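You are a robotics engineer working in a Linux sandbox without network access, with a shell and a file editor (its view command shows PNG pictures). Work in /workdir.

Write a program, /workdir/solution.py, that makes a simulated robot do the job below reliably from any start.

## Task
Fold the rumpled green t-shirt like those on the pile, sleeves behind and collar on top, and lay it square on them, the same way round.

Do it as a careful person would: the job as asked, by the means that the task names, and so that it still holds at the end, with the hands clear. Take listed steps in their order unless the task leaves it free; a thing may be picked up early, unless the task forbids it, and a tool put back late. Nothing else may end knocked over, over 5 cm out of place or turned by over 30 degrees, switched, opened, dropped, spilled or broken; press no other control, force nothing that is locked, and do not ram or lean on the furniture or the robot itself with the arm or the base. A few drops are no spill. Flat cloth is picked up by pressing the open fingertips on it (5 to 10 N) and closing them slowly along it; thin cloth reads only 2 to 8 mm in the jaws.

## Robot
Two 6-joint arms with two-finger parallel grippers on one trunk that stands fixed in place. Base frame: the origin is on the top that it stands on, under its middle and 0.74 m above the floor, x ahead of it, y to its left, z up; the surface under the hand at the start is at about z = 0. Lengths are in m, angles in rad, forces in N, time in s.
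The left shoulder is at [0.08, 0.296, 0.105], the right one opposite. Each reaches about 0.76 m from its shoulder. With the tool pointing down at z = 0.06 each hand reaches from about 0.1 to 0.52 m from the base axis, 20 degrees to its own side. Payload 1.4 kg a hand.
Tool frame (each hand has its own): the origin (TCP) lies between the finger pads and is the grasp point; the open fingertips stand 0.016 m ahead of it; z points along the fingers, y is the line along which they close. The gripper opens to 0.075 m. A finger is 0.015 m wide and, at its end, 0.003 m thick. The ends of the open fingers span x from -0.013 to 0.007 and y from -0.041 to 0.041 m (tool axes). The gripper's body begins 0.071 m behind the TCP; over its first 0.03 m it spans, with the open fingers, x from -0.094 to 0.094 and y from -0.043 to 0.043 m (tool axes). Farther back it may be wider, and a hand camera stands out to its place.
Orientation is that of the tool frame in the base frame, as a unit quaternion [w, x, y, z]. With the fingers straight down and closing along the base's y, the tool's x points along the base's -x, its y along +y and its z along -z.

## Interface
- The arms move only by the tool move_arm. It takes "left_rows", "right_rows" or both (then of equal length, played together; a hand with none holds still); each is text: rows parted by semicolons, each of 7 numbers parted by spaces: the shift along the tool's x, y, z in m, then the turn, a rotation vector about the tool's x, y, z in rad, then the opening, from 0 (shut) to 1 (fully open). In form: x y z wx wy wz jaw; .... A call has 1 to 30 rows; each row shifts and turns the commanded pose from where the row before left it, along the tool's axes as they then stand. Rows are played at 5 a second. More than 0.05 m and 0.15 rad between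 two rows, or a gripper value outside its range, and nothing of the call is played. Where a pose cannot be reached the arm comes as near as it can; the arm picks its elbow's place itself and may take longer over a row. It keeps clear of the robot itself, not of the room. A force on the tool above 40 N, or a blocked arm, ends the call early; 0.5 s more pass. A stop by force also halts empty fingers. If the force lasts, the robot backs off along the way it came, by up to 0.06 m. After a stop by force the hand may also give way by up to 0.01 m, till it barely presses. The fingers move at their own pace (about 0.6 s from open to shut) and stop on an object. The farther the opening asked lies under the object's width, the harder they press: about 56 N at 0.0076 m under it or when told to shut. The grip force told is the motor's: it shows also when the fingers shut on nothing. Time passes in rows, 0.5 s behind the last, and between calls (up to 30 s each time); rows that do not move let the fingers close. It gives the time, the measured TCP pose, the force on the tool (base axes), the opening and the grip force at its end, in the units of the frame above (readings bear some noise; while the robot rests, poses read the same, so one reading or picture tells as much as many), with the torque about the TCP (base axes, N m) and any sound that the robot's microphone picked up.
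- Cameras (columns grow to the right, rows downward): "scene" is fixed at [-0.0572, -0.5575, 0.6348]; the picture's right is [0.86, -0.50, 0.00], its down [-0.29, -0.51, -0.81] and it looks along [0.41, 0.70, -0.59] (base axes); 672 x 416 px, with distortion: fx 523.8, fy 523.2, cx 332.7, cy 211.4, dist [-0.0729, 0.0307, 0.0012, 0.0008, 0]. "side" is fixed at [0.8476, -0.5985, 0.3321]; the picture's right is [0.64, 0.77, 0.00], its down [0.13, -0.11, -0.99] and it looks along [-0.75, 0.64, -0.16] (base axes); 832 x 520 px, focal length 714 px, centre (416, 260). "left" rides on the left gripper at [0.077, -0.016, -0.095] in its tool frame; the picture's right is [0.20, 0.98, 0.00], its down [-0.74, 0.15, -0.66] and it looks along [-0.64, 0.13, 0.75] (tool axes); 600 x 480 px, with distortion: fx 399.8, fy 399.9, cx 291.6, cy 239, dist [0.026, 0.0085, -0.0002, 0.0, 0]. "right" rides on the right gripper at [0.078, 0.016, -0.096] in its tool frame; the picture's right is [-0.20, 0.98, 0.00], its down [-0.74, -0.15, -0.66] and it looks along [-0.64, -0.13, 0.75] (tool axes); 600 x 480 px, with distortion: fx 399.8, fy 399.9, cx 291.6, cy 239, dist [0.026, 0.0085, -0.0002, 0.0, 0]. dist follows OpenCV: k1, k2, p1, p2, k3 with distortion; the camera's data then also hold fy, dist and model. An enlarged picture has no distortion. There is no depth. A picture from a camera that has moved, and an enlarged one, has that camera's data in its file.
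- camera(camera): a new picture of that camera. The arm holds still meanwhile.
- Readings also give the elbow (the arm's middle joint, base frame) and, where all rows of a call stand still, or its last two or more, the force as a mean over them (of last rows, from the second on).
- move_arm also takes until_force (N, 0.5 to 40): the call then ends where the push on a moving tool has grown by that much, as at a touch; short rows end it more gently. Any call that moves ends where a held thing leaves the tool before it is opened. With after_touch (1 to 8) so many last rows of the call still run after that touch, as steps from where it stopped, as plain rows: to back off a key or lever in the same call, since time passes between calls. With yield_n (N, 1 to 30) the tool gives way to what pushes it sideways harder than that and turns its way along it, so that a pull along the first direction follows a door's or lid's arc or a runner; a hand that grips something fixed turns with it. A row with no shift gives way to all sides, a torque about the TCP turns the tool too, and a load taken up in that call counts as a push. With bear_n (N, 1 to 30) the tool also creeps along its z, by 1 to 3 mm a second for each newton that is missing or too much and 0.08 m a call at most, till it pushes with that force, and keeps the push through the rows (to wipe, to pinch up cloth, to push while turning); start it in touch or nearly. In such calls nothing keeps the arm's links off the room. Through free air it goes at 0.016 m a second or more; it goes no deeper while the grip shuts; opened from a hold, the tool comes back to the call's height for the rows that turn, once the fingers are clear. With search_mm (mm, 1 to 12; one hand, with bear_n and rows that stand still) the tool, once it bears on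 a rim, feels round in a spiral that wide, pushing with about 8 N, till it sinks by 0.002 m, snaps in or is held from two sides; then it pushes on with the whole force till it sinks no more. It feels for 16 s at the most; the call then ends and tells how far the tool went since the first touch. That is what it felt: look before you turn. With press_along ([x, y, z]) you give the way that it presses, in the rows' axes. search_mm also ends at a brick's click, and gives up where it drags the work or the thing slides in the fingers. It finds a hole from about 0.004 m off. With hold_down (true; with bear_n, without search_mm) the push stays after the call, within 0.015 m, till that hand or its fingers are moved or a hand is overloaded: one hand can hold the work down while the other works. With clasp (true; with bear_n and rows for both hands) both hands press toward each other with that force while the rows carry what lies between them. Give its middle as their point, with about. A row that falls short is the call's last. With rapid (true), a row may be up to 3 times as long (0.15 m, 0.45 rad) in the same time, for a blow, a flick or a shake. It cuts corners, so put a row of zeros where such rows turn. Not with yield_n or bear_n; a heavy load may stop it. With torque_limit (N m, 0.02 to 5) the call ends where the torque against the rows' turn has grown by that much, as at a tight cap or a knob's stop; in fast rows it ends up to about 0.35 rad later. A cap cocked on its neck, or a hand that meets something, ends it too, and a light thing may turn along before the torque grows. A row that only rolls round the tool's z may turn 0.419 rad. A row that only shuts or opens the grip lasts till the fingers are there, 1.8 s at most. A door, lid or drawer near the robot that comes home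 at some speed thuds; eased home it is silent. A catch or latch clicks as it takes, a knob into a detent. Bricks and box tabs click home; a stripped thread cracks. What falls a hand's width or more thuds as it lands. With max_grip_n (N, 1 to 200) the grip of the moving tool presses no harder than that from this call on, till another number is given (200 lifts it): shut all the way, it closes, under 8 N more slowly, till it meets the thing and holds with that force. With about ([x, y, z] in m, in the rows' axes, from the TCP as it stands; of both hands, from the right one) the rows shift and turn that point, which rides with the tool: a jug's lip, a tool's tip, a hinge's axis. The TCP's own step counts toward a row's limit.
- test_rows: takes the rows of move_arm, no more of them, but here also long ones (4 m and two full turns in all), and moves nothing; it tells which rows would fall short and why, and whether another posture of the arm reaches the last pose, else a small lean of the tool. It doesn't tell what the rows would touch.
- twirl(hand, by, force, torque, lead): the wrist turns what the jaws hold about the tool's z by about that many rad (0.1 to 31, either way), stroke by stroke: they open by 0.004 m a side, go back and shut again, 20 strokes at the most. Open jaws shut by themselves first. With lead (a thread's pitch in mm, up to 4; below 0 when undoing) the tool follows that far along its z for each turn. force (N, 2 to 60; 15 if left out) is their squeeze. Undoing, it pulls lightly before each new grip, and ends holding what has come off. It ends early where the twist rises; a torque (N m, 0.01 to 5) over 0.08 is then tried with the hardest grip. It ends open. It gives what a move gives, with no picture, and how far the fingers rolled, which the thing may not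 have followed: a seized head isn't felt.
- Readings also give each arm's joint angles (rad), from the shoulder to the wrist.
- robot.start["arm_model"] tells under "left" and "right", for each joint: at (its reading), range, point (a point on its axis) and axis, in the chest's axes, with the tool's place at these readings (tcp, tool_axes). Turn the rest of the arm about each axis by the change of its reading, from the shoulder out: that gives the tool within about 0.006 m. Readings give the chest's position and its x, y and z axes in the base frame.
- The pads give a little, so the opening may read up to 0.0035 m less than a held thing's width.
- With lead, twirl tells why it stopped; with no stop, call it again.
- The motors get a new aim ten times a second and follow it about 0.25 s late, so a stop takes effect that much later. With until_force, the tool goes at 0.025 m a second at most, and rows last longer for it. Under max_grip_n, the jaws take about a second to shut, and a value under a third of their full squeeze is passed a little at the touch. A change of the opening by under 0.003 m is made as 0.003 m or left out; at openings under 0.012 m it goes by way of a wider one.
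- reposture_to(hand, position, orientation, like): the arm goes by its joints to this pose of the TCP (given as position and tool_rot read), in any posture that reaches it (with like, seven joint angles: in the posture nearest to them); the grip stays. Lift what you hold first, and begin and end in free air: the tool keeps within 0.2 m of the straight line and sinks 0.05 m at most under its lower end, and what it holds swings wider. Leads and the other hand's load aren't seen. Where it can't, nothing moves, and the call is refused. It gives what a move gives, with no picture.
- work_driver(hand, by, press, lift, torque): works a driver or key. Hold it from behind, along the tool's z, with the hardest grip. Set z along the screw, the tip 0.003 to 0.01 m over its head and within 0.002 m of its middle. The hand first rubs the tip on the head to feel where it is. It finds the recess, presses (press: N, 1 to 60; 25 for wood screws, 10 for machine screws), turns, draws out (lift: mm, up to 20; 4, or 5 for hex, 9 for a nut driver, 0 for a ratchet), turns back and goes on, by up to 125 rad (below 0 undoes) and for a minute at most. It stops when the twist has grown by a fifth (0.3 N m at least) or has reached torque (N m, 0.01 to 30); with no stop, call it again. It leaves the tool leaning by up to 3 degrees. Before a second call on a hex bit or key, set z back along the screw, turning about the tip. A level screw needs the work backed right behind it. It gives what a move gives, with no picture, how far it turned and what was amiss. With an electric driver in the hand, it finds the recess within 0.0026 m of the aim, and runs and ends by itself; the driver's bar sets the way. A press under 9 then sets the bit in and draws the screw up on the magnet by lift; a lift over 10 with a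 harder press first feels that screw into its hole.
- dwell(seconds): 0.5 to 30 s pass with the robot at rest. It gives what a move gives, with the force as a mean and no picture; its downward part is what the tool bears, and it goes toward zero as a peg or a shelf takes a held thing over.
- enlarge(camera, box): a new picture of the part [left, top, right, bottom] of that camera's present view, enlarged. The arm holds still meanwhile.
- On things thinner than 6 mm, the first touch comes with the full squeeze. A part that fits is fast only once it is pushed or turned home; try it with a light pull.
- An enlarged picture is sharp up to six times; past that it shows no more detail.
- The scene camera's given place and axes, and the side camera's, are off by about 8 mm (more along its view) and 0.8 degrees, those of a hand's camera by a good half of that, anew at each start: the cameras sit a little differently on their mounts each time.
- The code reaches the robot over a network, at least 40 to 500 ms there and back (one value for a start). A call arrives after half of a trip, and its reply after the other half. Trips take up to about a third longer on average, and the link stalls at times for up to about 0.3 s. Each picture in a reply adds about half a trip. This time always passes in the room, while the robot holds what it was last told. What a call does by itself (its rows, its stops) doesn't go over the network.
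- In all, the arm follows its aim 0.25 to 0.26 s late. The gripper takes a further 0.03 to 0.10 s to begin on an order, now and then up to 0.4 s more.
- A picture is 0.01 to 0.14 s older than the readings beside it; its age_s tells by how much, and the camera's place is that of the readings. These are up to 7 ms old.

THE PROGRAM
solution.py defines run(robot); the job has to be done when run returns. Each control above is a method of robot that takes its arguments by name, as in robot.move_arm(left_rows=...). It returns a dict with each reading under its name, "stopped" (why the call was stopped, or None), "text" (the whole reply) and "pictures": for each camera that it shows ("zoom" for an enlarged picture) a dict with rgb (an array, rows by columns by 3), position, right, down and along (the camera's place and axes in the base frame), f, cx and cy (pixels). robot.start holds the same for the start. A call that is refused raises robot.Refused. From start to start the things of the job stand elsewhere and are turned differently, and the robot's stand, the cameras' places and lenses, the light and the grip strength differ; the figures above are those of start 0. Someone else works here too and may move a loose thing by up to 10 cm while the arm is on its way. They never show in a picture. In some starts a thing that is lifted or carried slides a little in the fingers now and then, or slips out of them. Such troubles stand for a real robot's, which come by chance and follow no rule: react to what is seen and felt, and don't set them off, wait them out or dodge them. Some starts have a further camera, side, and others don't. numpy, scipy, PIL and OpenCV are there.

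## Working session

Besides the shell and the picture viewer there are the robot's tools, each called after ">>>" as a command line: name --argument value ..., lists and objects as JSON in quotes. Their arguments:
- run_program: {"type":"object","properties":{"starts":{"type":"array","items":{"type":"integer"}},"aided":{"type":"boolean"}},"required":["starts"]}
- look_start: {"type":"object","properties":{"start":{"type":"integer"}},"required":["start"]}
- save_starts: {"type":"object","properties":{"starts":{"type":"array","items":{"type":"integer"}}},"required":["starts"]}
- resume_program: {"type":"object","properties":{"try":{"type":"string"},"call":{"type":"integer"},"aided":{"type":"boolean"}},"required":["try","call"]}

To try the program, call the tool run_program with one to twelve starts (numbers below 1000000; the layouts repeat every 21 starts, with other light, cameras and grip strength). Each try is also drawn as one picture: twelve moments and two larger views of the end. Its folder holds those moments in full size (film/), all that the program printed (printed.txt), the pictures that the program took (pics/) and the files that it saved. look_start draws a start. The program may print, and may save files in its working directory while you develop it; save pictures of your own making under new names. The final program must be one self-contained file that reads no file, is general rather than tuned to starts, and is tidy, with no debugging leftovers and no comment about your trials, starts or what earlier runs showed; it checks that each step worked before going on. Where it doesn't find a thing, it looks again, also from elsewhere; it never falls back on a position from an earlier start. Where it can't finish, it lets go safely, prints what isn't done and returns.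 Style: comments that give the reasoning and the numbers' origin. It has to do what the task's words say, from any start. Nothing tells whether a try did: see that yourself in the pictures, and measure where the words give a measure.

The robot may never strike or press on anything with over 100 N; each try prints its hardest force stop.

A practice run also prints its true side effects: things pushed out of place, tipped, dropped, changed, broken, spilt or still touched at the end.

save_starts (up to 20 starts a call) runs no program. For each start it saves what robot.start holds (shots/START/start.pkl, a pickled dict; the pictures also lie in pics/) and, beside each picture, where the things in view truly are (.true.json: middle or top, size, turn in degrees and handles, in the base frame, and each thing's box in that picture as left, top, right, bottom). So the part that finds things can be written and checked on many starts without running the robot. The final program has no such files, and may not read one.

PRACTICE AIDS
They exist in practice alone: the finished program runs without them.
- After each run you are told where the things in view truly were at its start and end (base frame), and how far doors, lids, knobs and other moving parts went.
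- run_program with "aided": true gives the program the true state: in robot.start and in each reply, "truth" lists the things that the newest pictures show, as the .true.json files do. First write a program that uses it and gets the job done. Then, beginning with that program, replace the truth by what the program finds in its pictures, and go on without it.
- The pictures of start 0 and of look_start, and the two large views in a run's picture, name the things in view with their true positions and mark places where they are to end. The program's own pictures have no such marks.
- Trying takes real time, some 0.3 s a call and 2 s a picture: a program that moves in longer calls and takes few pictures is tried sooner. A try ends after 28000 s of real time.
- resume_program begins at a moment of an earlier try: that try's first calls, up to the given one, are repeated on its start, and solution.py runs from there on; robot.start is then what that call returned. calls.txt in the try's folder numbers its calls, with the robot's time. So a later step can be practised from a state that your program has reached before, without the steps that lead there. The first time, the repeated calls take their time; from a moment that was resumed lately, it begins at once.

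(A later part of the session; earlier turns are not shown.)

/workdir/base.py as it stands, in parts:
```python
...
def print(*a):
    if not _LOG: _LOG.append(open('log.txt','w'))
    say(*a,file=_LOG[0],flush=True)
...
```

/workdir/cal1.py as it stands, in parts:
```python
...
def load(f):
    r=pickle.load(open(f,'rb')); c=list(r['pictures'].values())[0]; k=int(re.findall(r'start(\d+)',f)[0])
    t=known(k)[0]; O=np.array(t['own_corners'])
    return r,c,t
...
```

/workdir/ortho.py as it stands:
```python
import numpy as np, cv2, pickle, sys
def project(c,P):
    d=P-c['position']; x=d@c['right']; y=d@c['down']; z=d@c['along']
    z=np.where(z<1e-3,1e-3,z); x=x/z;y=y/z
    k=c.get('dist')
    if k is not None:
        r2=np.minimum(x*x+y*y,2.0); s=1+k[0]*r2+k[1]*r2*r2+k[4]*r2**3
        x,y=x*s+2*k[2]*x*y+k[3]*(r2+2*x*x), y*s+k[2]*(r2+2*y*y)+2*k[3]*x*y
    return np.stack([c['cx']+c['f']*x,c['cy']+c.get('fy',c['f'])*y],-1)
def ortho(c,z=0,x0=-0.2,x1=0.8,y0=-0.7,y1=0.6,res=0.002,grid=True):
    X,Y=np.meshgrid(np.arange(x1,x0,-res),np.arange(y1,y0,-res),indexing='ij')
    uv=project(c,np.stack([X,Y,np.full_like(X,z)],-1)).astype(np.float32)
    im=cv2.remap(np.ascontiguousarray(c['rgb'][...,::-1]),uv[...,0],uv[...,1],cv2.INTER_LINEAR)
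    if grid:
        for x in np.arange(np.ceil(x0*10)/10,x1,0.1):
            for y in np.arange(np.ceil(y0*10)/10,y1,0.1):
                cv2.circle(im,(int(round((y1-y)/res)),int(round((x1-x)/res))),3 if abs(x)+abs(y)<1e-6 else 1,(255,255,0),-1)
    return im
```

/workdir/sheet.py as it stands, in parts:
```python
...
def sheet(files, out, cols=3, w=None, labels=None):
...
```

```bash
cd /workdir && cat base.py; cat sheet.py ends.py; cat cal6.py
```

```text
import time, pickle, glob
import numpy as np, cv2
from scipy.spatial.transform import Rotation as Rot
HANDS=('left','right')
say=print
_LOG=[]
def print(*a):
    if not _LOG: _LOG.append(open('log.txt','w'))
    say(*a,file=_LOG[0],flush=True)
def rv(v): return cv2.Rodrigues(np.array(v,float))[0]
def vr(R): return Rot.from_matrix(R).as_rotvec()
def quat(q): return Rot.from_quat([q[1],q[2],q[3],q[0]]).as_matrix()
DOWN=np.diag([-1,1,-1.]); Z=np.array([0,0,1.])
def V(*a): return np.array(a,float)
class Kin:
    def __init__(s,m,chest):
        k=[0,1,3,4,5,6]
        s.at=np.array(m['at'])[k]; s.rng=np.array(m['range'])[k]
        s.pt=np.array(m['point'])[k]+chest; s.ax=np.array(m['axis'])[k]; s.ax/=np.linalg.norm(s.ax,axis=1)[:,None]
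        s.tcp=np.array(m['tcp'])+chest; s.R0=Rot.from_matrix(np.array(m['tool_axes']).T).as_matrix()
        s.lo=s.rng[:,0]+0.06; s.hi=s.rng[:,1]-0.06
    def fk(s,q,full=False):
        R=np.eye(3); t=np.zeros(3); P=[];A=[]
        for i in range(6):
            P.append(R@s.pt[i]+t); A.append(R@s.ax[i])
            r=rv(s.ax[i]*(q[i]-s.at[i]))
            t=R@(s.pt[i]-r@s.pt[i])+t; R=R@r
        p=R@s.tcp+t; Rt=R@s.R0
        return (p,Rt,np.array(P),np.array(A)) if full else (p,Rt)
    def ik(s,p,R,q=None,it=40,w=0.02):
        q=np.clip(s.at if q is None else q,s.lo,s.hi)
        for _ in range(it):
            pc,Rc,P,A=s.fk(q,True)
            e=np.r_[p-pc,w*vr(R@Rc.T)]
            J=np.r_[np.cross(A,pc-P).T,w*A.T]
            free=np.ones(6,bool)
            for _ in range(3):
                Jf=J*free; dq=np.linalg.solve(Jf.T@Jf+2e-5*np.eye(6),Jf.T@e)
                blk=((q<=s.lo)&(dq<0))|((q>=s.hi)&(dq>0))
                if not blk.any(): break
                free&=~blk
            m=np.abs(dq).max()
            q=np.clip(q+dq*min(1,0.3/max(m,1e-9)),s.lo,s.hi)
            if m<1e-3: break
        return q,np.linalg.norm(e[:3]),np.degrees(np.linalg.norm(e[3:])/w)
def tool(yaw=0,pitch=0,head=None):
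    head=yaw if head is None else head
    return rv(np.radians(pitch)*V(np.sin(np.radians(head)),-np.cos(np.radians(head)),0))@rv([0,0,np.radians(yaw)])@DOWN
def which_start(robot):
    p=robot.start['pictures']['scene']['position']
    import json
    for f in glob.glob('/workdir/shots/*/pics/000_scene.json'):
        if np.abs(np.array(json.load(open(f))['position'])-p).max()<1e-3: return int(f.split('/')[3])
class Bot:
    def __init__(s,robot):
        s.r=robot; s.last=robot.start; s.n=0
        if 'left_position' not in s.last: s.last=robot.dwell(seconds=0.5); s.n=1
        s.kin={h:Kin(s.model(h),V(0,0,0.1049)) for h in HANDS}
        s.cmd={h:s.pose(h) for h in HANDS}
        s.jaw={h:(lambda g:min(1,g) if g>0.15 else 0)(s.last[h+'_finger_gap']/0.075) for h in HANDS}
    def model(s,h):
        if 'arm_model' in s.r.start: return s.r.start['arm_model'][h]
        return pickle.load(open('/workdir/shots/2/start.pkl','rb'))['arm_model'][h]
    def pose(s,h): return np.array(s.last[h+'_position']),quat(s.last[h+'_tool_rot'])
    def q(s,h): return np.array(s.last[h+'_joint angles'])[[0,1,3,4,5,6]]
    def sync(s,hs=HANDS):
        for h in hs: s.cmd[h]=s.pose(h)
    def play(s,paths,**kw):
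        n=max(len(p) for p in paths.values())
        for a in range(0,n,30):
            args={}
            for h,path in paths.items():
                path=(list(path)+[path[-1]]*n)[:n][a:a+30]
                p0,R0=s.cmd[h]; rows=[]
                for p,R,j in path:
                    rows.append(' '.join(f'{x:.5f}' for x in [*(R0.T@(p-p0)),*vr(R0.T@R),j])); p0,R0=p,R
                args[h+'_rows']=';'.join(rows); s.cmd[h]=(p0,R0); s.jaw[h]=j
            t=time.time()
            s.last=L=s.r.move_arm(**args,**kw); s.n+=1
            print(f"[{s.n}] real {time.time()-t:.0f} clock {L['clock']} rows {len(rows)} {kw or ''} {(L['stopped'] or '')[:70]}")
            for h in paths:
                p,R=s.pose(h)
                print('    ',h[0],p.round(3),'err',((p-s.cmd[h][0])*1000).round(),np.degrees(vr(R@s.cmd[h][1].T)).round(),'F',L[h+'_wrist_force'],'gap',L[h+'_finger_gap'],L[h+'_grasp_force'])
            odd=[l for l in L['text'].split('\n') if not l.startswith(('left_','right_','chest','clock','stopped')) and 'joints allow' not in l]
            for l in odd: print('     >>',l[:300])
            if L['stopped'] or 'out of reach' in L['text'] or 'bear_n' in kw:
                s.sync(paths)
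                if 'bear_n' not in kw or L['stopped']: break
        return s.last
    def go(s,W,step=0.04,turn=0.13,**kw):
        """W: hand -> list of (p,R[,jaw]) waypoints, equally many; straight lines between, the lean gives way to the joints' ends"""
        cur={h:(*s.cmd[h],s.jaw[h]) for h in W}; q={h:s.q(h) for h in W}; out={h:[cur[h]] for h in W}; worst={h:[0,0] for h in W}
        for k in range(len(next(iter(W.values())))):
            nxt={h:(np.array(W[h][k][0],float),cur[h][1] if W[h][k][1] is None else W[h][k][1],W[h][k][2] if len(W[h][k])>2 else cur[h][2]) for h in W}
            n=max(1,int(np.ceil(max(max(np.linalg.norm(nxt[h][0]-cur[h][0])/step,np.linalg.norm(vr(cur[h][1].T@nxt[h][1]))/turn) for h in W))))
            for i in range(1,n+1):
                new={}
                for h in W:
                    p=cur[h][0]+(nxt[h][0]-cur[h][0])*i/n; R=cur[h][1]@rv(vr(cur[h][1].T@nxt[h][1])*i/n)
                    q[h],ep,er=s.kin[h].ik(p,R,q[h]); worst[h]=np.maximum(worst[h],[ep*1000,er])
                    new[h]=(p,R) if er<0.5 else s.kin[h].fk(q[h])
                m=int(np.ceil(max(1,*[max(np.linalg.norm(new[h][0]-out[h][-1][0])/0.049,np.linalg.norm(vr(out[h][-1][1].T@new[h][1]))/0.148) for h in W])))
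                for h in W:
                    p0,R0,_=out[h][-1]
                    for j in range(1,m+1): out[h].append((p0+(new[h][0]-p0)*j/m,R0@rv(vr(R0.T@new[h][1])*j/m),cur[h][2]+(nxt[h][2]-cur[h][2])*i/n))
            cur=nxt
        if max(w[1] for w in worst.values())>2: print('   ik gave way (mm,deg)',{h:np.round(w).tolist() for h,w in worst.items()})
        return s.play({h:o[1:] for h,o in out.items()},**kw)
    def jpath(s,h,q,jaw=None):
        k=s.kin[h]; q0=k.ik(*s.cmd[h],s.q(h))[0]; q=np.array(q); jaw=s.jaw[h] if jaw is None else jaw
        for n in range(1,80):
            P=[s.cmd[h]]+[k.fk(q0+(q-q0)*i/n) for i in range(1,n+1)]
            if all(np.linalg.norm(a[0]-b[0])<0.048 and np.linalg.norm(vr(a[1].T@b[1]))<0.145 for a,b in zip(P,P[1:])): break
        return [(p,R,jaw) for p,R in P[1:]]
    def still(s,hs,jaws,**kw): return s.play({h:[(*s.cmd[h],s.jaw[h] if j is None else j) for j in jaws] for h in hs},**kw)
    def pic(s,cs,tag=''):
        for c in cs.split():
            r=s.r.camera(camera=c); s.n+=1
            if 'truth' in r:
                try:
                    th=shirt_truth(r); s.truth=th
                    line=f"own {th['own_corners']} neck {th.get('neck')} open {th['lies_open']} top {th['top_z']}"
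                    if line!=getattr(s,'tl',''): print('      ',tag,line)
                    s.tl=line
                except IndexError: pass
            pickle.dump(dict(r,readings={k:v for k,v in s.last.items() if k not in('pictures','truth')}),open(f'pic_{s.n:03d}_{c}_{tag}.pkl','wb'))
        return r['pictures'][c]
def shirt_truth(r):
    T=r['truth']; T=T['things'] if isinstance(T,dict) else T
    return [t for t in T if t['name']=='green t-shirt'][0]
QTOP={'left':[0.25,-0.4,1.43,1.44,0.85,1.95],'right':[0.2,-0.4,1.4,1.44,0.85,1.95]}
QPARK={'left':[0.0,-0.6,1.6,1.4,1.4,0.6],'right':[-0.3,-0.6,1.7,1.3,1.5,0.6]}
def pinch(b,hs,force=7):
    j=b.jaw[hs[0]]
    b.still(hs,[j]*3+[j*0.66,j*0.33,0],bear_n=force)
    if b.last['stopped']: b.still(hs,[0])
    b.pic('','') if 0 else None
def pinch(b,hs,force=9):
    j=b.jaw[hs[0]]
    for _ in range(3):
        b.still(hs,[j]*6,bear_n=force)
        if all(b.last[h+'_wrist_force'][2]>force*0.5 for h in hs): break
    b.still(hs,[j/2,0,0])
    if b.last['stopped']: b.still(hs,[0])
    return [b.last[h+'_finger_gap'] for h in hs]
def seq(*ws): return {h:[w[h] for w in ws] for h in ws[0]}
S={'left':1,'right':-1}
def look(b,tag='top'):
    b.play({'left':b.jpath('left',QPARK['left'],1),'right':b.jpath('right',QTOP['right'],1)})
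    b.pic('right scene',tag)
def flip(b,t,y0=0.0):
    c=np.array(t['centre']);n=np.array(t['neck']); a=np.arctan2(n[1]-c[1],n[0]-c[0]); A=rv([0,0,a]); c[2]=0
    O=np.array(t['own_corners'])*[1,1,0]
    f=0.47
    NL=c+A@[0.175,0.04,0]; NR=c+A@[0.185,-0.01,0]
    G={'left':NL+(O[3]-NL)*f-A@[0.005,0,0],'right':NR+(O[2]-NR)*f-A@[0.005,0,0]}
    half=0.138
    a=np.degrees(a); yw=45
    Rg={'left':tool(a-yw,0),'right':tool(a+yw,0)}
    b.go({h:[(G[h]+[0,0,0.08],Rg[h],0.6),(G[h]+[0,0,0.028],Rg[h])] for h in HANDS})
    g=pinch(b,HANDS)
    def W(x,z,pit,hw=half): return {h:(V(x,y0+S[h]*hw,z),tool(-S[h]*yw,pit,0)) for h in HANDS}
    b.go(seq({h:(G[h]+[0,0,0.08],None) for h in HANDS},W(0.35,0.25,30,half),W(0.38,0.49,70),W(0.53,0.49,75)),step=0.045)
    b.go(seq(W(0.55,0.38,65),W(0.40,0.22,45),W(0.23,0.06,15),W(0.18,0.035,5)),step=0.035)
    b.still(HANDS,[0.5])
    b.go({h:[(b.cmd[h][0]+[0,0,0.10],None)] for h in HANDS})
    return g
BASE={'left':V(0.06,0.3,0),'right':V(0.06,-0.3,0)}
def U(deg): return V(np.cos(np.radians(deg)),np.sin(np.radians(deg)),0)
def hd(v): return np.degrees(np.arctan2(v[1],v[0]))
def need(h,p):
    r=np.linalg.norm((p-BASE[h])[:2])
    return max(np.interp(p[2],[0.12,0.2,0.3,0.4,0.45,0.5],[0,13,33,56,67,77]),np.interp(r,[0.43,0.55,0.65,0.7],[0,22,47,60]))
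def ori(h,p,yaw,lean=0,head=None):
    return tool(yaw,max(lean,need(h,p)),hd(p-BASE[h]) if head is None else head)
def pile_truth(r):
    T=r['truth']; T=T['things'] if isinstance(T,dict) else T
    P=[t for t in T if t['name'].startswith('folded')]
    return max(P,key=lambda t:t['centre'][2]) if P else None
def known(k):
    import json
    T=[t for f in glob.glob(f'/workdir/shots/{k%21}/pics/*.true.json') for t in json.load(open(f))['things']]
    return shirt_truth({'truth':T}),pile_truth({'truth':T})
import sys, cv2, numpy as np
def sheet(files, out, cols=3, w=None, labels=None):
    ims=[cv2.imread(f) if isinstance(f,str) else f for f in files]
    if w is None: w=ims[0].shape[1]
    ims=[cv2.resize(i,(w,int(i.shape[0]*w/i.shape[1])),interpolation=cv2.INTER_AREA) for i in ims]
    h=max(i.shape[0] for i in ims)
    rows=(len(ims)+cols-1)//cols
    S=np.zeros((rows*h,cols*w,3),np.uint8)
    for k,i in enumerate(ims):
        r,c=divmod(k,cols); S[r*h:r*h+i.shape[0],c*w:c*w+w]=i
        l=labels[k] if labels else (files[k][-28:] if isinstance(files[k],str) else str(k))
        cv2.putText(S,l,(c*w+4,r*h+14),0,0.45,(0,255,255),1,cv2.LINE_AA)
    cv2.imwrite(out,S)
if __name__=='__main__':
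    sheet(sys.argv[4:],sys.argv[1],int(sys.argv[2]),int(sys.argv[3]))
import sys,glob,re,cv2
from sheet import sheet
runs=sorted(glob.glob(f'runs/{sys.argv[1]}_*'),key=lambda r:int(re.findall(r'start(\d+)',r)[0]))
ims=[cv2.imread(r+'/film.png')[600:] for r in runs]
sheet(ims,'v/a.png',int(sys.argv[2]) if len(sys.argv)>2 else 2,int(sys.argv[3]) if len(sys.argv)>3 else 950,[r[5:] for r in runs])
import pickle,glob,re,time,sys
exec(open('src/a_geometry.py').read()); src=open('src/c_vision.py').read()
for a,b in eval(sys.argv[2]) if len(sys.argv)>2 else []: assert a in src; src=src.replace(a,b)
exec(src)
from sheet import sheet
M=pickle.load(open('shots/2/start.pkl','rb'))['arm_model']
D,TP=pickle.load(open('v/D3.pkl','rb')); tree=cKDTree(TP); Df={d['f']:d for d in D}
def raw(f):
    r=pickle.load(open(f,'rb')); h='left' if '_left_' in f else 'right'; rd=r['readings']
    return h,np.array(rd[h+'_joint angles'])[Arm.MOVING],r['pictures'][h]
ims=[];use=eval(sys.argv[1]);allm=[]
for k in (0,2,4,6,9,14,15,19):
    arms={h:Arm(M[h],vec(0,0,.1049)) for h in HANDS}
    fs=sorted(f for f in glob.glob(f'runs/011_start{k}/pic_*.pkl') if re.search('high|low',f)); Rw=[raw(f) for f in fs]
    for h in HANDS: arms[h].in_picture=own_hand([r[2] for i,r in enumerate(Rw) if r[0]==h and i%12 in use])
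    A=[View(arms[h],q,p) for h,q,p in Rw]
    for v in A[::12]:
        im=v.rgb[...,::-1].copy(); im[~v.clear]=im[~v.clear]//2+[100,0,0]; ims.append(im); allm.append(v.fingertip_miss(np.zeros(6)))
    vs=[v for i,v in enumerate(A) if i%12 in use]; t=time.time(); c=calibrate(vs); t=time.time()-t
    Ps=[((v.outline()[0]-Df[f]['o'])@Df[f]['A'])[:,:2]@[1,1j] for v,f in zip(A,fs)]; u=np.array([i%12 in use for i in range(24)]); low=np.arange(24)%12>5
    z=np.concatenate([p for p,uu in zip(Ps,u) if uu]); co=np.array([1,0j])
    for it in range(60):
        w=z*co[0]+co[1]; e,i=tree.query(np.c_[w.real,w.imag]); g=e<(0.025 if it<30 else 0.006); co=np.linalg.lstsq(np.c_[z,z*0+1][g],(TP@[1,1j])[i][g],rcond=None)[0]
    err=[]
    for p in Ps: w=p*co[0]+co[1]; e=tree.query(np.c_[w.real,w.imag])[0]; err.append(np.percentile(e[e<0.05],70))
    err=np.array(err)*1e3
    print(k,f'{t:.1f}s conf',c.min().round(2),f'scale {1/abs(co[0]):.3f} rot {np.degrees(np.angle(co[0])):.1f} shift {co[1]*1e3:.0f} used',np.median(err[u]).round(1),'unused low',err[~u&low].round(),'high',err[~u&~low].round(),(arms['left'].mount[3:]*1e3).round())
print(np.mean(allm,0),np.std(allm,0))
sheet(ims,'v/a.png',6,260)
```

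View /workdir/start0/pics/000_scene.png

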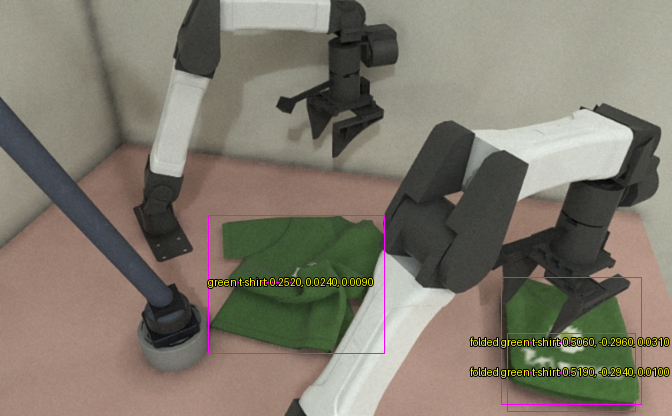

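```bash
cd /workdir && ls runs/012_start0 runs/012_start0/film runs/011_start0; cat shots/0/pics/000_scene.true.json
```

```text
runs/011_start0:
calls.txt
film
film.png
log.txt
pic_003_left_high.pkl
pic_005_left_high.pkl
pic_007_left_high.pkl
pic_010_left_high.pkl
pic_012_left_high.pkl
pic_014_left_high.pkl
pic_016_left_low.pkl
pic_018_left_low.pkl
pic_020_left_low.pkl
pic_022_left_low.pkl
pic_024_left_low.pkl
pic_026_left_low.pkl
pic_030_right_high.pkl
pic_032_right_high.pkl
pic_034_right_high.pkl
pic_037_right_high.pkl
pic_039_right_high.pkl
pic_041_right_high.pkl
pic_043_right_low.pkl
pic_045_right_low.pkl
pic_047_right_low.pkl
pic_049_right_low.pkl
pic_051_right_low.pkl
pic_053_right_low.pkl
pic_055_right_pile.pkl
pic_057_right_pile.pkl
pic_059_right_pile.pkl
pic_061_scene_parked.pkl
pic_063_left_shut.pkl
pic_064_scene_shut.pkl
pic_066_right_shut.pkl
pic_067_scene_shut.pkl
pics
printed.txt
solution.py

runs/012_start0:
calls.txt
film
film.png
log.txt
pic_006_scene_hang.pkl
pic_008_scene_hang2.pkl
pic_013_right_flat.pkl
pic_014_scene_flat.pkl
pic_017_left_pre.pkl
pic_018_right_pre.pkl
pic_022_scene_side.pkl
pic_023_right_side.pkl
pic_025_scene_rev.pkl
pic_026_right_rev.pkl
pic_028_scene_laid.pkl
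pic_029_right_laid.pkl
pic_033_right_strip.pkl
pic_034_scene_strip.pkl
pic_040_scene_half.pkl
pic_042_scene_over.pkl
pic_047_right_end.pkl
pic_048_scene_end.pkl
pics
printed.txt
solution.py

runs/012_start0/film:
00_0s.png
01_18s.png
02_26s.png
03_37s.png
04_43s.png
05_57s.png
06_61s.png
07_73s.png
08_81s.png
09_90s.png
10_101s.png
11_103s.png
{"time_s": 0.0, "things": [{"name": "green t-shirt", "centre": [0.252, 0.024, 0.009], "corners": [[0.168, 0.248, 0.003], [0.054, 0.009, 0.002], [0.397, -0.131, 0.003], [0.426, 0.103, 0.007]], "top_z": 0.051, "own_corners": [[0.054, 0.009, 0.002], [0.245, -0.136, 0.002], [0.403, -0.12, 0.002], [0.18, 0.248, 0.003]], "lies_open": 0.64, "neck": [0.404, 0.105, 0.002], "box": [208, 215, 384, 353]}, {"name": "folded green t-shirt", "centre": [0.506, -0.296, 0.031], "size": [0.189, 0.229, 0.021], "yaw": -44.0, "tilt": 0, "foot_top_z": [0.021, 0.042], "box": [501, 277, 641, 404]}, {"name": "folded green t-shirt", "centre": [0.519, -0.294, 0.01], "size": [0.189, 0.229, 0.021], "yaw": -46.0, "tilt": 0, "foot_top_z": [-0.002, 0.022], "box": [507, 333, 635, 411]}]}
```

View /workdir/runs/012_start0/film.png

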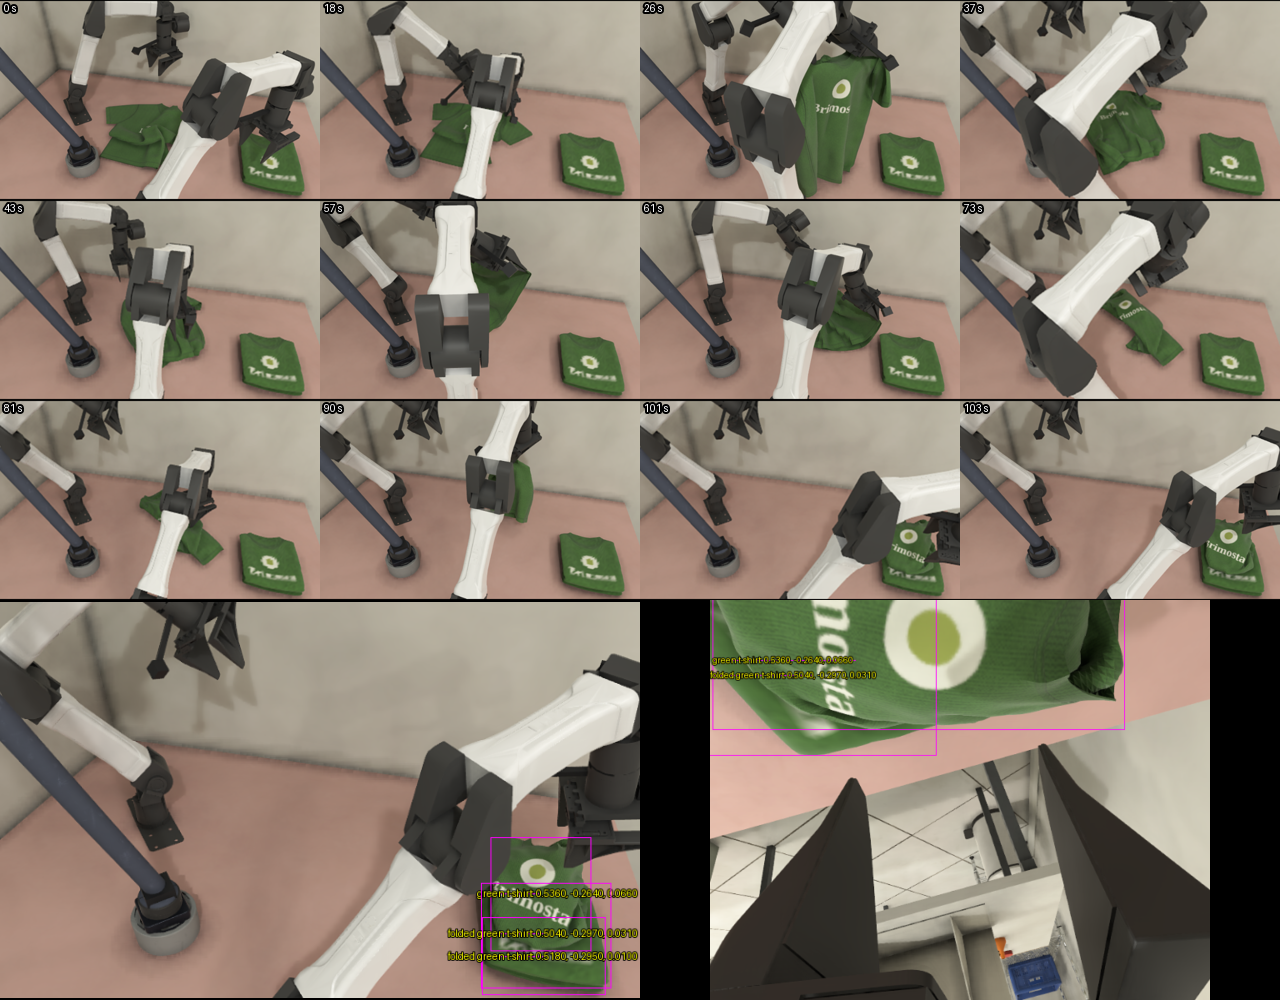

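```bash
cd /workdir && cat show.py; python show.py runs/012_start0,runs/012_start2 r 'flat|side|rev|laid|strip|half|over|end' 6 330; ls v | head -50
```

```text
import sys,glob,pickle,re
from ortho import *; from sheet import sheet
# usage: show.py runs(n = last n, or comma list) mode pattern cols
a=sys.argv[1]; allr=sorted(glob.glob('runs/*'),key=lambda r:(r[5:8],int(re.findall(r'start(\d+)',r)[0])))
runs=allr[-int(a):] if len(a)<3 else [glob.glob(f'runs/{x}')[0] for x in a.split(',')]
mode=sys.argv[2] if len(sys.argv)>2 else 'r'
pat=sys.argv[3] if len(sys.argv)>3 else ''
ims=[];lab=[]
for run in runs:
  for f in sorted(glob.glob(run+'/pic_*.pkl')):
    if not re.search(pat,f.split('/')[-1]): continue
    r=pickle.load(open(f,'rb')); name=run[5:].replace('start','s')+' '+f.split('/')[-1][4:-4]
    for c,p in r['pictures'].items():
        if 'r' in mode: ims.append(np.ascontiguousarray(p['rgb'][...,::-1])); lab.append(name)
        if 'o' in mode:
            x1,y1,res=0.7,0.4,0.0015
            o=ortho(p,0.003,-0.02,x1,-0.5,y1,res)
            T=r.get('truth'); T=T['things'] if isinstance(T,dict) else (T or [])
            for t in T:
                for q in t.get('own_corners',[])+([t['neck']] if 'neck' in t else []): cv2.circle(o,(int((y1-q[1])/res),int((x1-q[0])/res)),3,(0,0,255),-1)
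            ims.append(o); lab.append(name)
cols=int(sys.argv[4]) if len(sys.argv)>4 else 4
W=int(sys.argv[5]) if len(sys.argv)>5 else 1600
sheet(ims,'v/a.png',cols,min(700,W//cols),lab); print(runs,len(ims))
D.pkl
D2.pkl
D3.pkl
a.png
b.pngTraceback (most recent call last):
  File "/workdir/show.py", line 5, in <module>
    runs=allr[-int(a):] if len(a)<3 else [glob.glob(f'runs/{x}')[0] for x in a.split(',')]
                                          ~~~~~~~~~~~~~~~~~~~~~~^^^
IndexError: list index out of range
```

```bash
cd /workdir && cat e7.py; cat runs/012_start0/printed.txt; cat runs/012_start0/calls.txt | head -30; python - <<'E'
import pickle
s=pickle.load(open('shots/2/start.pkl','rb')); print(s.keys()); print(s['arm_model']['right']); print(s['arm_model']['left'])
E
```

```text
def run(robot):
    b=Bot(robot); k=which_start(robot); rng=np.random.default_rng(k)
    PK={'left':[-0.3,-0.6,1.6,1.4,1.4,0.6],'right':[-0.5,-0.3,2.2,0.7,1.5,0.0]}
    for h in HANDS:
        o='left' if h=='right' else 'right'; s=S[h]
        b.play({o:b.jpath(o,PK[o])})
        for q in ([0.22,-0.4,1.42,1.44,0.85,1.95],[0.1,-0.8,1.75,1.44,0.8,1.9],[0.35,-0.1,1.15,1.44,0.95,1.9],[1.25,-0.6,1.75,1.44,2.3,-1.95],[1.2,0.1,1.25,1.44,2.3,-1.95],[0.8,-0.4,1.76,1.45,1.2,0.6]):
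            b.play({h:b.jpath(h,q)}); b.pic(h,'high')
        for p,yaw,pit in (((0.22,0.15,0.16),-50,0),((0.3,0.17,0.15),-90,0),((0.22,0.05,0.15),-10,0),((0.2,0.0,0.13),20,10),((0.33,0.1,0.09),-100,10),((0.3,0.1,0.09),-30,-10)):
            b.go({h:[(V(p[0],s*p[1],p[2]),tool(s*yaw,pit))]}); b.pic(h,'low')
        if h=='right':
            for p,yaw in (((0.3,-0.3,0.17),0),((0.28,-0.25,0.17),-45),((0.25,-0.3,0.17),-85)):
                b.go({h:[(V(*p),tool(yaw,0))]}); b.pic(h,'pile')
        b.play({h:b.jpath(h,PK[h])})
    b.pic('scene','parked')
    for h in HANDS:
        b.play({h:b.jpath(h,[0,0.2,1.3,1.3,1.57,0],0)}); b.pic(h+' scene','shut')
[0.0024, 0.0019] own [[0.203, -0.128, 0.012], [0.34, -0.142, 0.002], [0.471, 0.078, 0.026], [0.199, 0.131, 0.001]] neck [0.36, 0.248, 0.002] open 0.73 top 0.04
([0.0032, 0.0022], 0.3) own [[0.354, -0.144, 0.009], [0.403, -0.173, 0.002], [0.356, 0.048, 0.001], [0.38, 0.193, 0.001]] neck [0.387, 0.218, 0.019] open 0.39 top 0.05
[0.0043] own [[0.559, -0.253, 0.053], [0.517, -0.271, 0.043], [0.582, -0.242, 0.048], [0.615, -0.23, 0.045]] neck [0.639, -0.214, 0.052] open 0.23 top 0.112
1 3.3 s move_arm
2 5.2 s move_arm
3 7.0 s move_arm
4 17.9 s move_arm
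5 21.6 s move_arm
6 21.7 s camera
7 25.4 s move_arm
8 25.6 s camera
9 29.6 s move_arm
10 30.7 s move_arm
11 32.0 s move_arm
12 37.3 s move_arm
13 37.4 s camera
14 37.7 s camera
15 43.1 s move_arm
16 44.4 s move_arm
17 44.5 s camera
18 44.8 s camera
19 46.7 s move_arm
20 53.2 s move_arm
21 56.5 s move_arm
22 56.6 s camera
23 56.9 s camera
24 60.9 s move_arm
25 61.0 s camera
26 61.3 s camera
27 64.3 s move_arm
28 64.4 s camera
29 64.7 s camera
30 65.8 s move_arm
dict_keys(['stopped', 'text', 'clock', 'left_position', 'left_tool_rot', 'left_wrist_force', 'left_torque', 'left_finger_gap', 'left_grasp_force', 'left_joint angles', 'left_elbow', 'right_position', 'right_tool_rot', 'right_wrist_force', 'right_torque', 'right_finger_gap', 'right_grasp_force', 'right_joint angles', 'right_elbow', 'chest position', 'chest axes', 'pictures', 'arm_model'])
{'at': [0.00733, 0.4592, 0.0, 1.28125, 1.43187, 1.56504, 0.0096], 'range': [[-2.58309, 3.01942], [-1.53589, 2.05949], [0.0, 0.0], [0.03491, 3.05433], [-1.53589, 1.53589], [0.03491, 3.10669], [-2.05949, 2.05949]], 'point': [[0.06, -0.3, -0.0409], [0.08, -0.2998, 0.0], [0.08, -0.2998, 0.0], [0.197, -0.299, 0.2367], [0.4486, -0.2971, 0.2545], [0.4858, -0.2969, 0.1793], [0.4452, -0.297, 0.1452]], 'axis': [[0.0, 0.0, 1.0], [-0.0073, 1.0, 0.0], [0.0, 0.0, 0.0], [-0.0073, 1.0, 0.0], [-0.0073, 1.0, 0.0], [-0.9995, -0.0073, 0.0307], [-0.0308, 0.0055, -0.9995]], 'slides': [False, False, False, False, False, False, False], 'tcp': [0.3972, -0.2962, 0.0156], 'tool_axes': [[-0.9995, 0.0024, 0.0308], [0.0026, 1.0, 0.0054], [-0.0308, 0.0055, -0.9995]]}
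{'at': [0.0082, 0.44139, 0.0, 1.32628, 1.38981, 1.56364, 0.0082], 'range': [[-2.58309, 3.01942], [-1.53589, 2.05949], [0.0, 0.0], [0.03491, 3.05433], [-1.53589, 1.53589], [0.03491, 3.10669], [-2.05949, 2.05949]], 'point': [[0.06, 0.3, -0.0409], [0.08, 0.2998, 0.0], [0.08, 0.2998, 0.0], [0.1928, 0.2989, 0.2387], [0.4448, 0.2968, 0.2497], [0.4831, 0.2965, 0.1751], [0.443, 0.2966, 0.1404]], 'axis': [[0.0, 0.0, -1.0], [0.0082, 1.0, 0.0], [0.0, 0.0, 0.0], [0.0082, 1.0, 0.0], [0.0082, 1.0, 0.0], [0.9998, -0.0082, -0.0159], [0.0159, 0.0071, 0.9998]], 'slides': [False, False, False, False, False, False, False], 'tcp': [0.3969, 0.2957, 0.0101], 'tool_axes': [[-0.9999, 0.0, 0.0159], [-0.0001, 1.0, -0.0071], [-0.0159, -0.0071, -0.9998]]}
```

```bash
cd /workdir && python show.py 012_start0,012_start2 r 'hang|flat|side|rev|laid|strip|half|over|end' 6 1900; python show.py 010_start40,010_start61,010_start82,010_start103 r 'xxx' 6 1900 2>&1 | tail -1; ls runs/010_start40 runs/008_start10 runs/007_start2
```

```text
['runs/012_start0', 'runs/012_start2'] 32
ValueError: max() iterable argument is empty
runs/007_start2:
calls.txt
film
film.png
log.txt
pic_003_left_touch.pkl
pic_004_right_touch.pkl
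pic_006_left_pinch.pkl
pic_007_right_pinch.pkl
pic_009_left_lift.pkl
pic_010_right_lift.pkl
pic_012_scene_rel.pkl
pic_015_left_touch.pkl
pic_016_right_touch.pkl
pic_018_left_pinch.pkl
pic_019_right_pinch.pkl
pic_021_left_lift.pkl
pic_022_right_lift.pkl
pic_024_scene_rel.pkl
pics
printed.txt
solution.py

runs/008_start10:
calls.txt
film
film.png
log.txt
pic_004_left_pinch.pkl
pic_005_right_pinch.pkl
pic_007_scene_hang.pkl
pic_008_side_hang.pkl
pic_010_scene_hang2.pkl
pic_011_side_hang2.pkl
pic_013_scene_laid.pkl
pic_014_side_laid.pkl
pic_018_right_top.pkl
pic_019_scene_top.pkl
pics
printed.txt
solution.py

runs/010_start40:
calls.txt
film
film.png
log.txt
pic_009_right_flat.pkl
pic_010_scene_flat.pkl
pic_018_side_left0.pkl
pic_026_side_right0.pkl
pic_029_right_sides.pkl
pic_030_scene_sides.pkl
pics
printed.txt
solution.py
```

View /workdir/v/a.png

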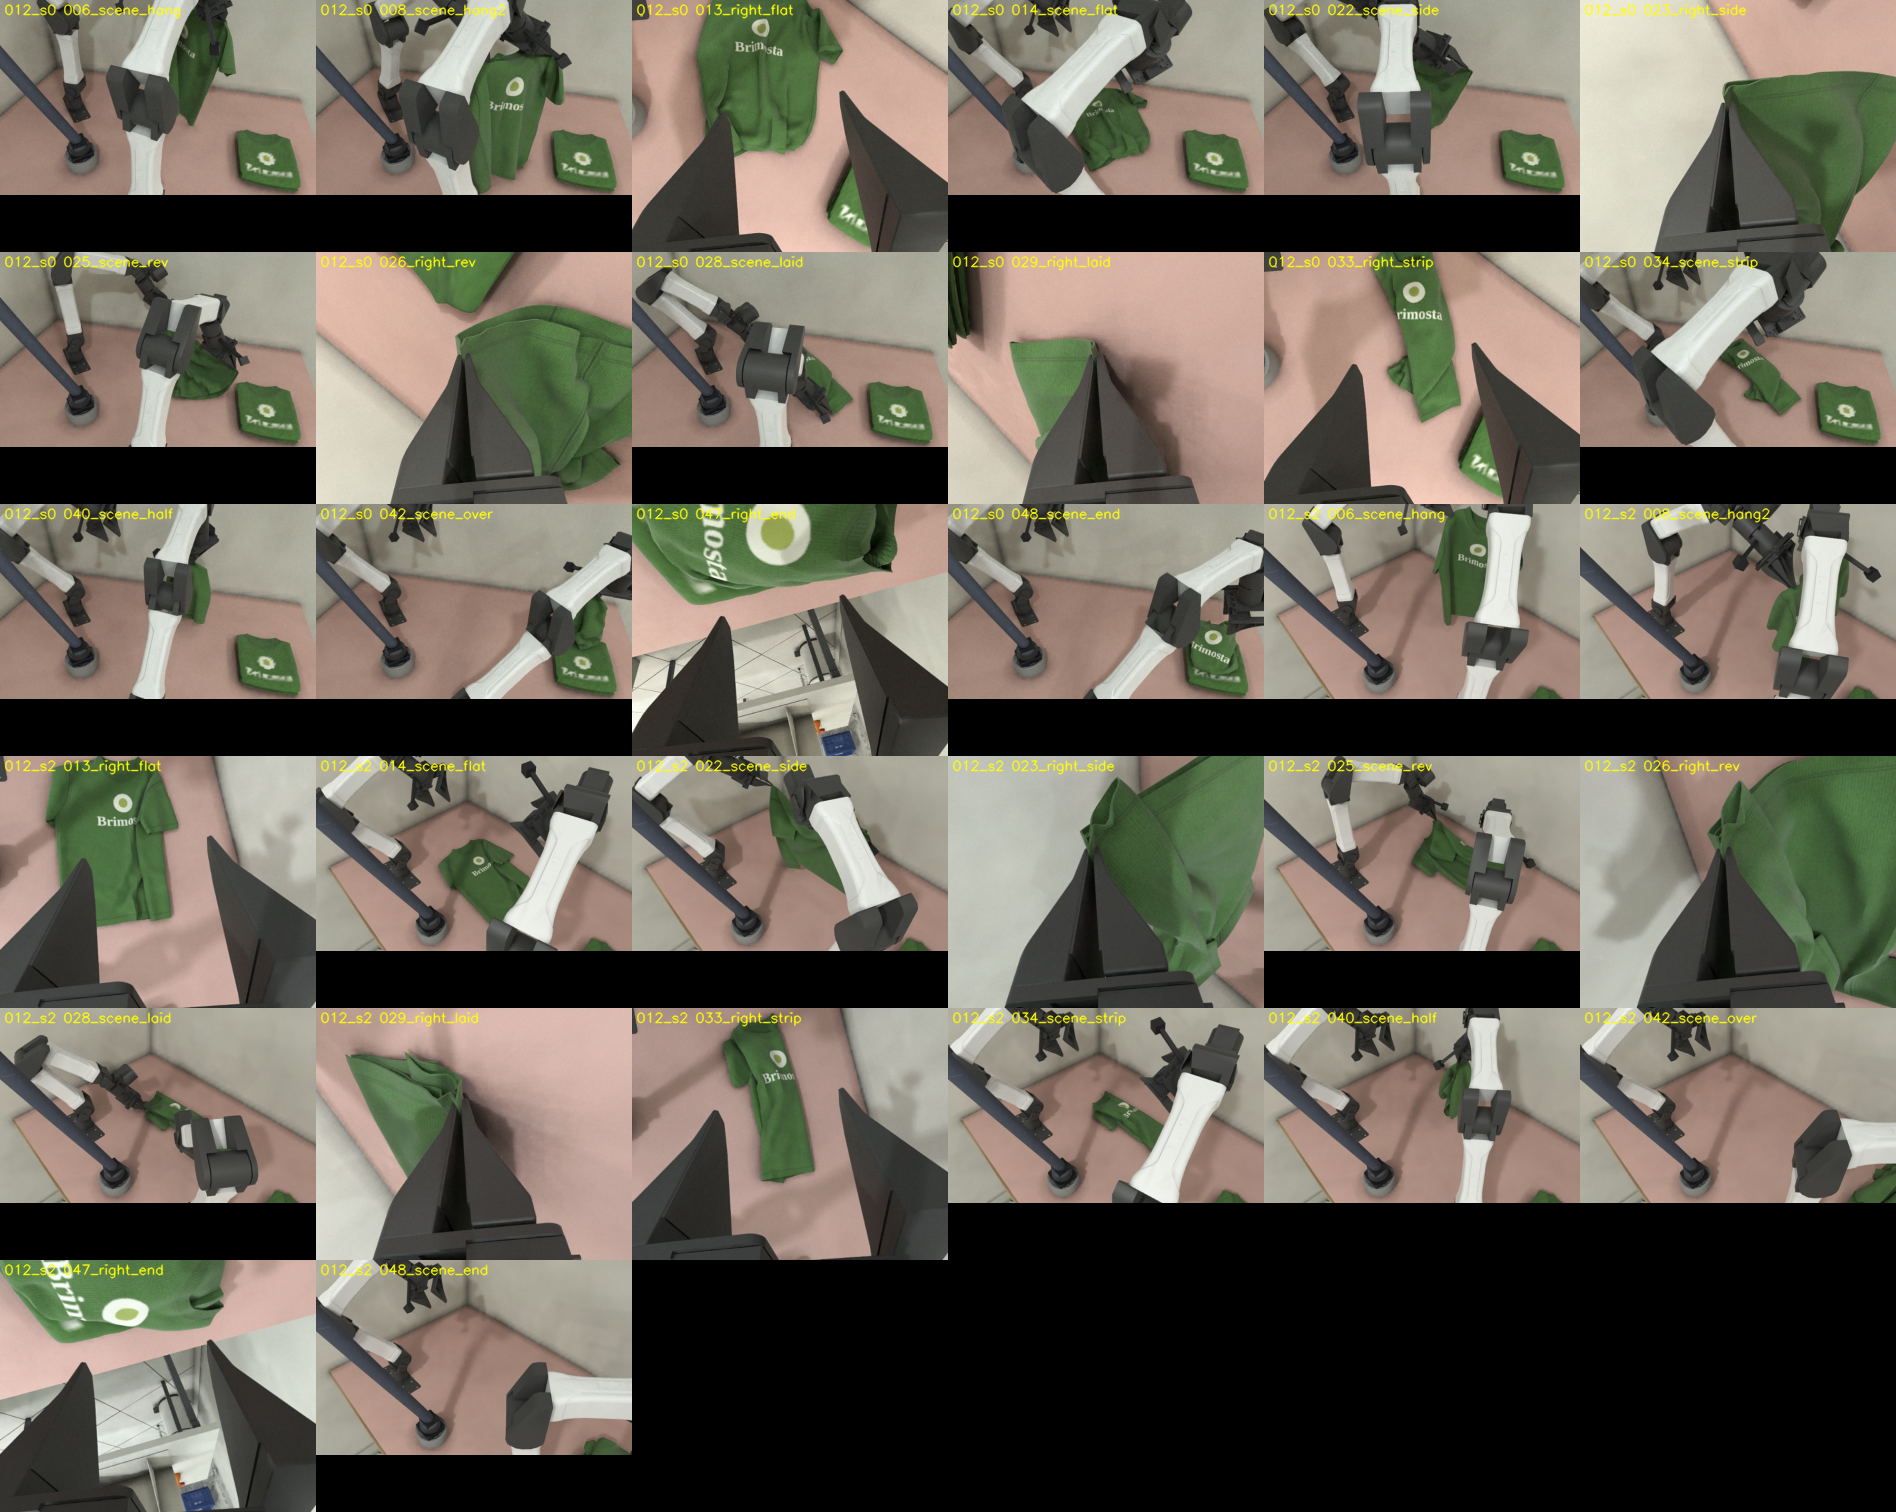

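```bash
cd /workdir && cat e6.py; python - <<'E'
import glob,pickle,numpy as np
from sheet import sheet
ims=[];lab=[]
for r in sorted(glob.glob('runs/010_*'))[:12]:
    for f in sorted(glob.glob(r+'/pic_*right_flat.pkl')+glob.glob(r+'/pic_*right_sides.pkl')):
        ims.append(np.ascontiguousarray(pickle.load(open(f,'rb'))['pictures']['right']['rgb'][...,::-1])); lab.append(f[9:])
sheet(ims,'v/b.png',6,310,lab)
E
```

```text
def run(robot):
    b=Bot(robot); k=which_start(robot)//21
    g=flip(b,shirt_truth(robot.start)); look(b,'flat')
    t=b.truth; O=np.array(t['own_corners'])*[1,1,0]; n=np.array(t['neck'])*[1,1,0]
    hm=(O[0]+O[1])/2; ax=(n-hm)/np.linalg.norm(n-hm); lat=np.cross(ax,Z); yaw=np.degrees(np.arctan2(-ax[1],-ax[0]))
    def P(s,t,z=0): return hm+ax*s+lat*t+Z*z
    SL=(0.285,0.205); AP=(0.22,0.15); MID=(0.13,0.15); HEM=(0.03,0.15)
    plan,lean=[([AP],30),([AP],0),([MID,SL],30),([SL,HEM],30),([SL,HEM],0),([SL,MID],30),([HEM,SL],30),([SL,HEM],50),([SL,(0.07,0.15)],30),([(0.18,0.15)],45),([MID],30),([SL],30)][k]
    out=[]
    home={h:b.jpath(h,[0.0,0.1,1.3,1.4,1.57,0])[-1] for h in HANDS}
    b.play({h:b.jpath(h,[0.0,0.1,1.3,1.4,1.57,0]) for h in HANDS})
    for h in HANDS:
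        sg=S[h]
        for i,(s,tt) in enumerate(plan):
            R0=tool(yaw,0)
            b.go({h:[(P(s,sg*tt,0.08),R0,0.45),(P(s,sg*tt,0.028),R0)]})
            out+=pinch(b,[h])
            rad=tt-0.012-0.088
            way=[(P(s,sg*(0.088+rad*np.cos(a)),0.03+0.95*rad*np.sin(a)+0.008*a/np.pi),tool(yaw,lean*a/np.pi,yaw+90*sg)) for a in np.radians([35,70,105,140,165,180])]
            b.go({h:way},step=0.025)
            b.still([h],[0.4])
            b.go({h:[(b.cmd[h][0]-sg*lat*0.02+Z*0.02,None),(b.cmd[h][0]+Z*0.09,R0)]})
            b.pic('side',f'{h}{i}')
        b.go({h:[home[h]]})
    look(b,'sides')
    say(plan,lean,g,out)
```

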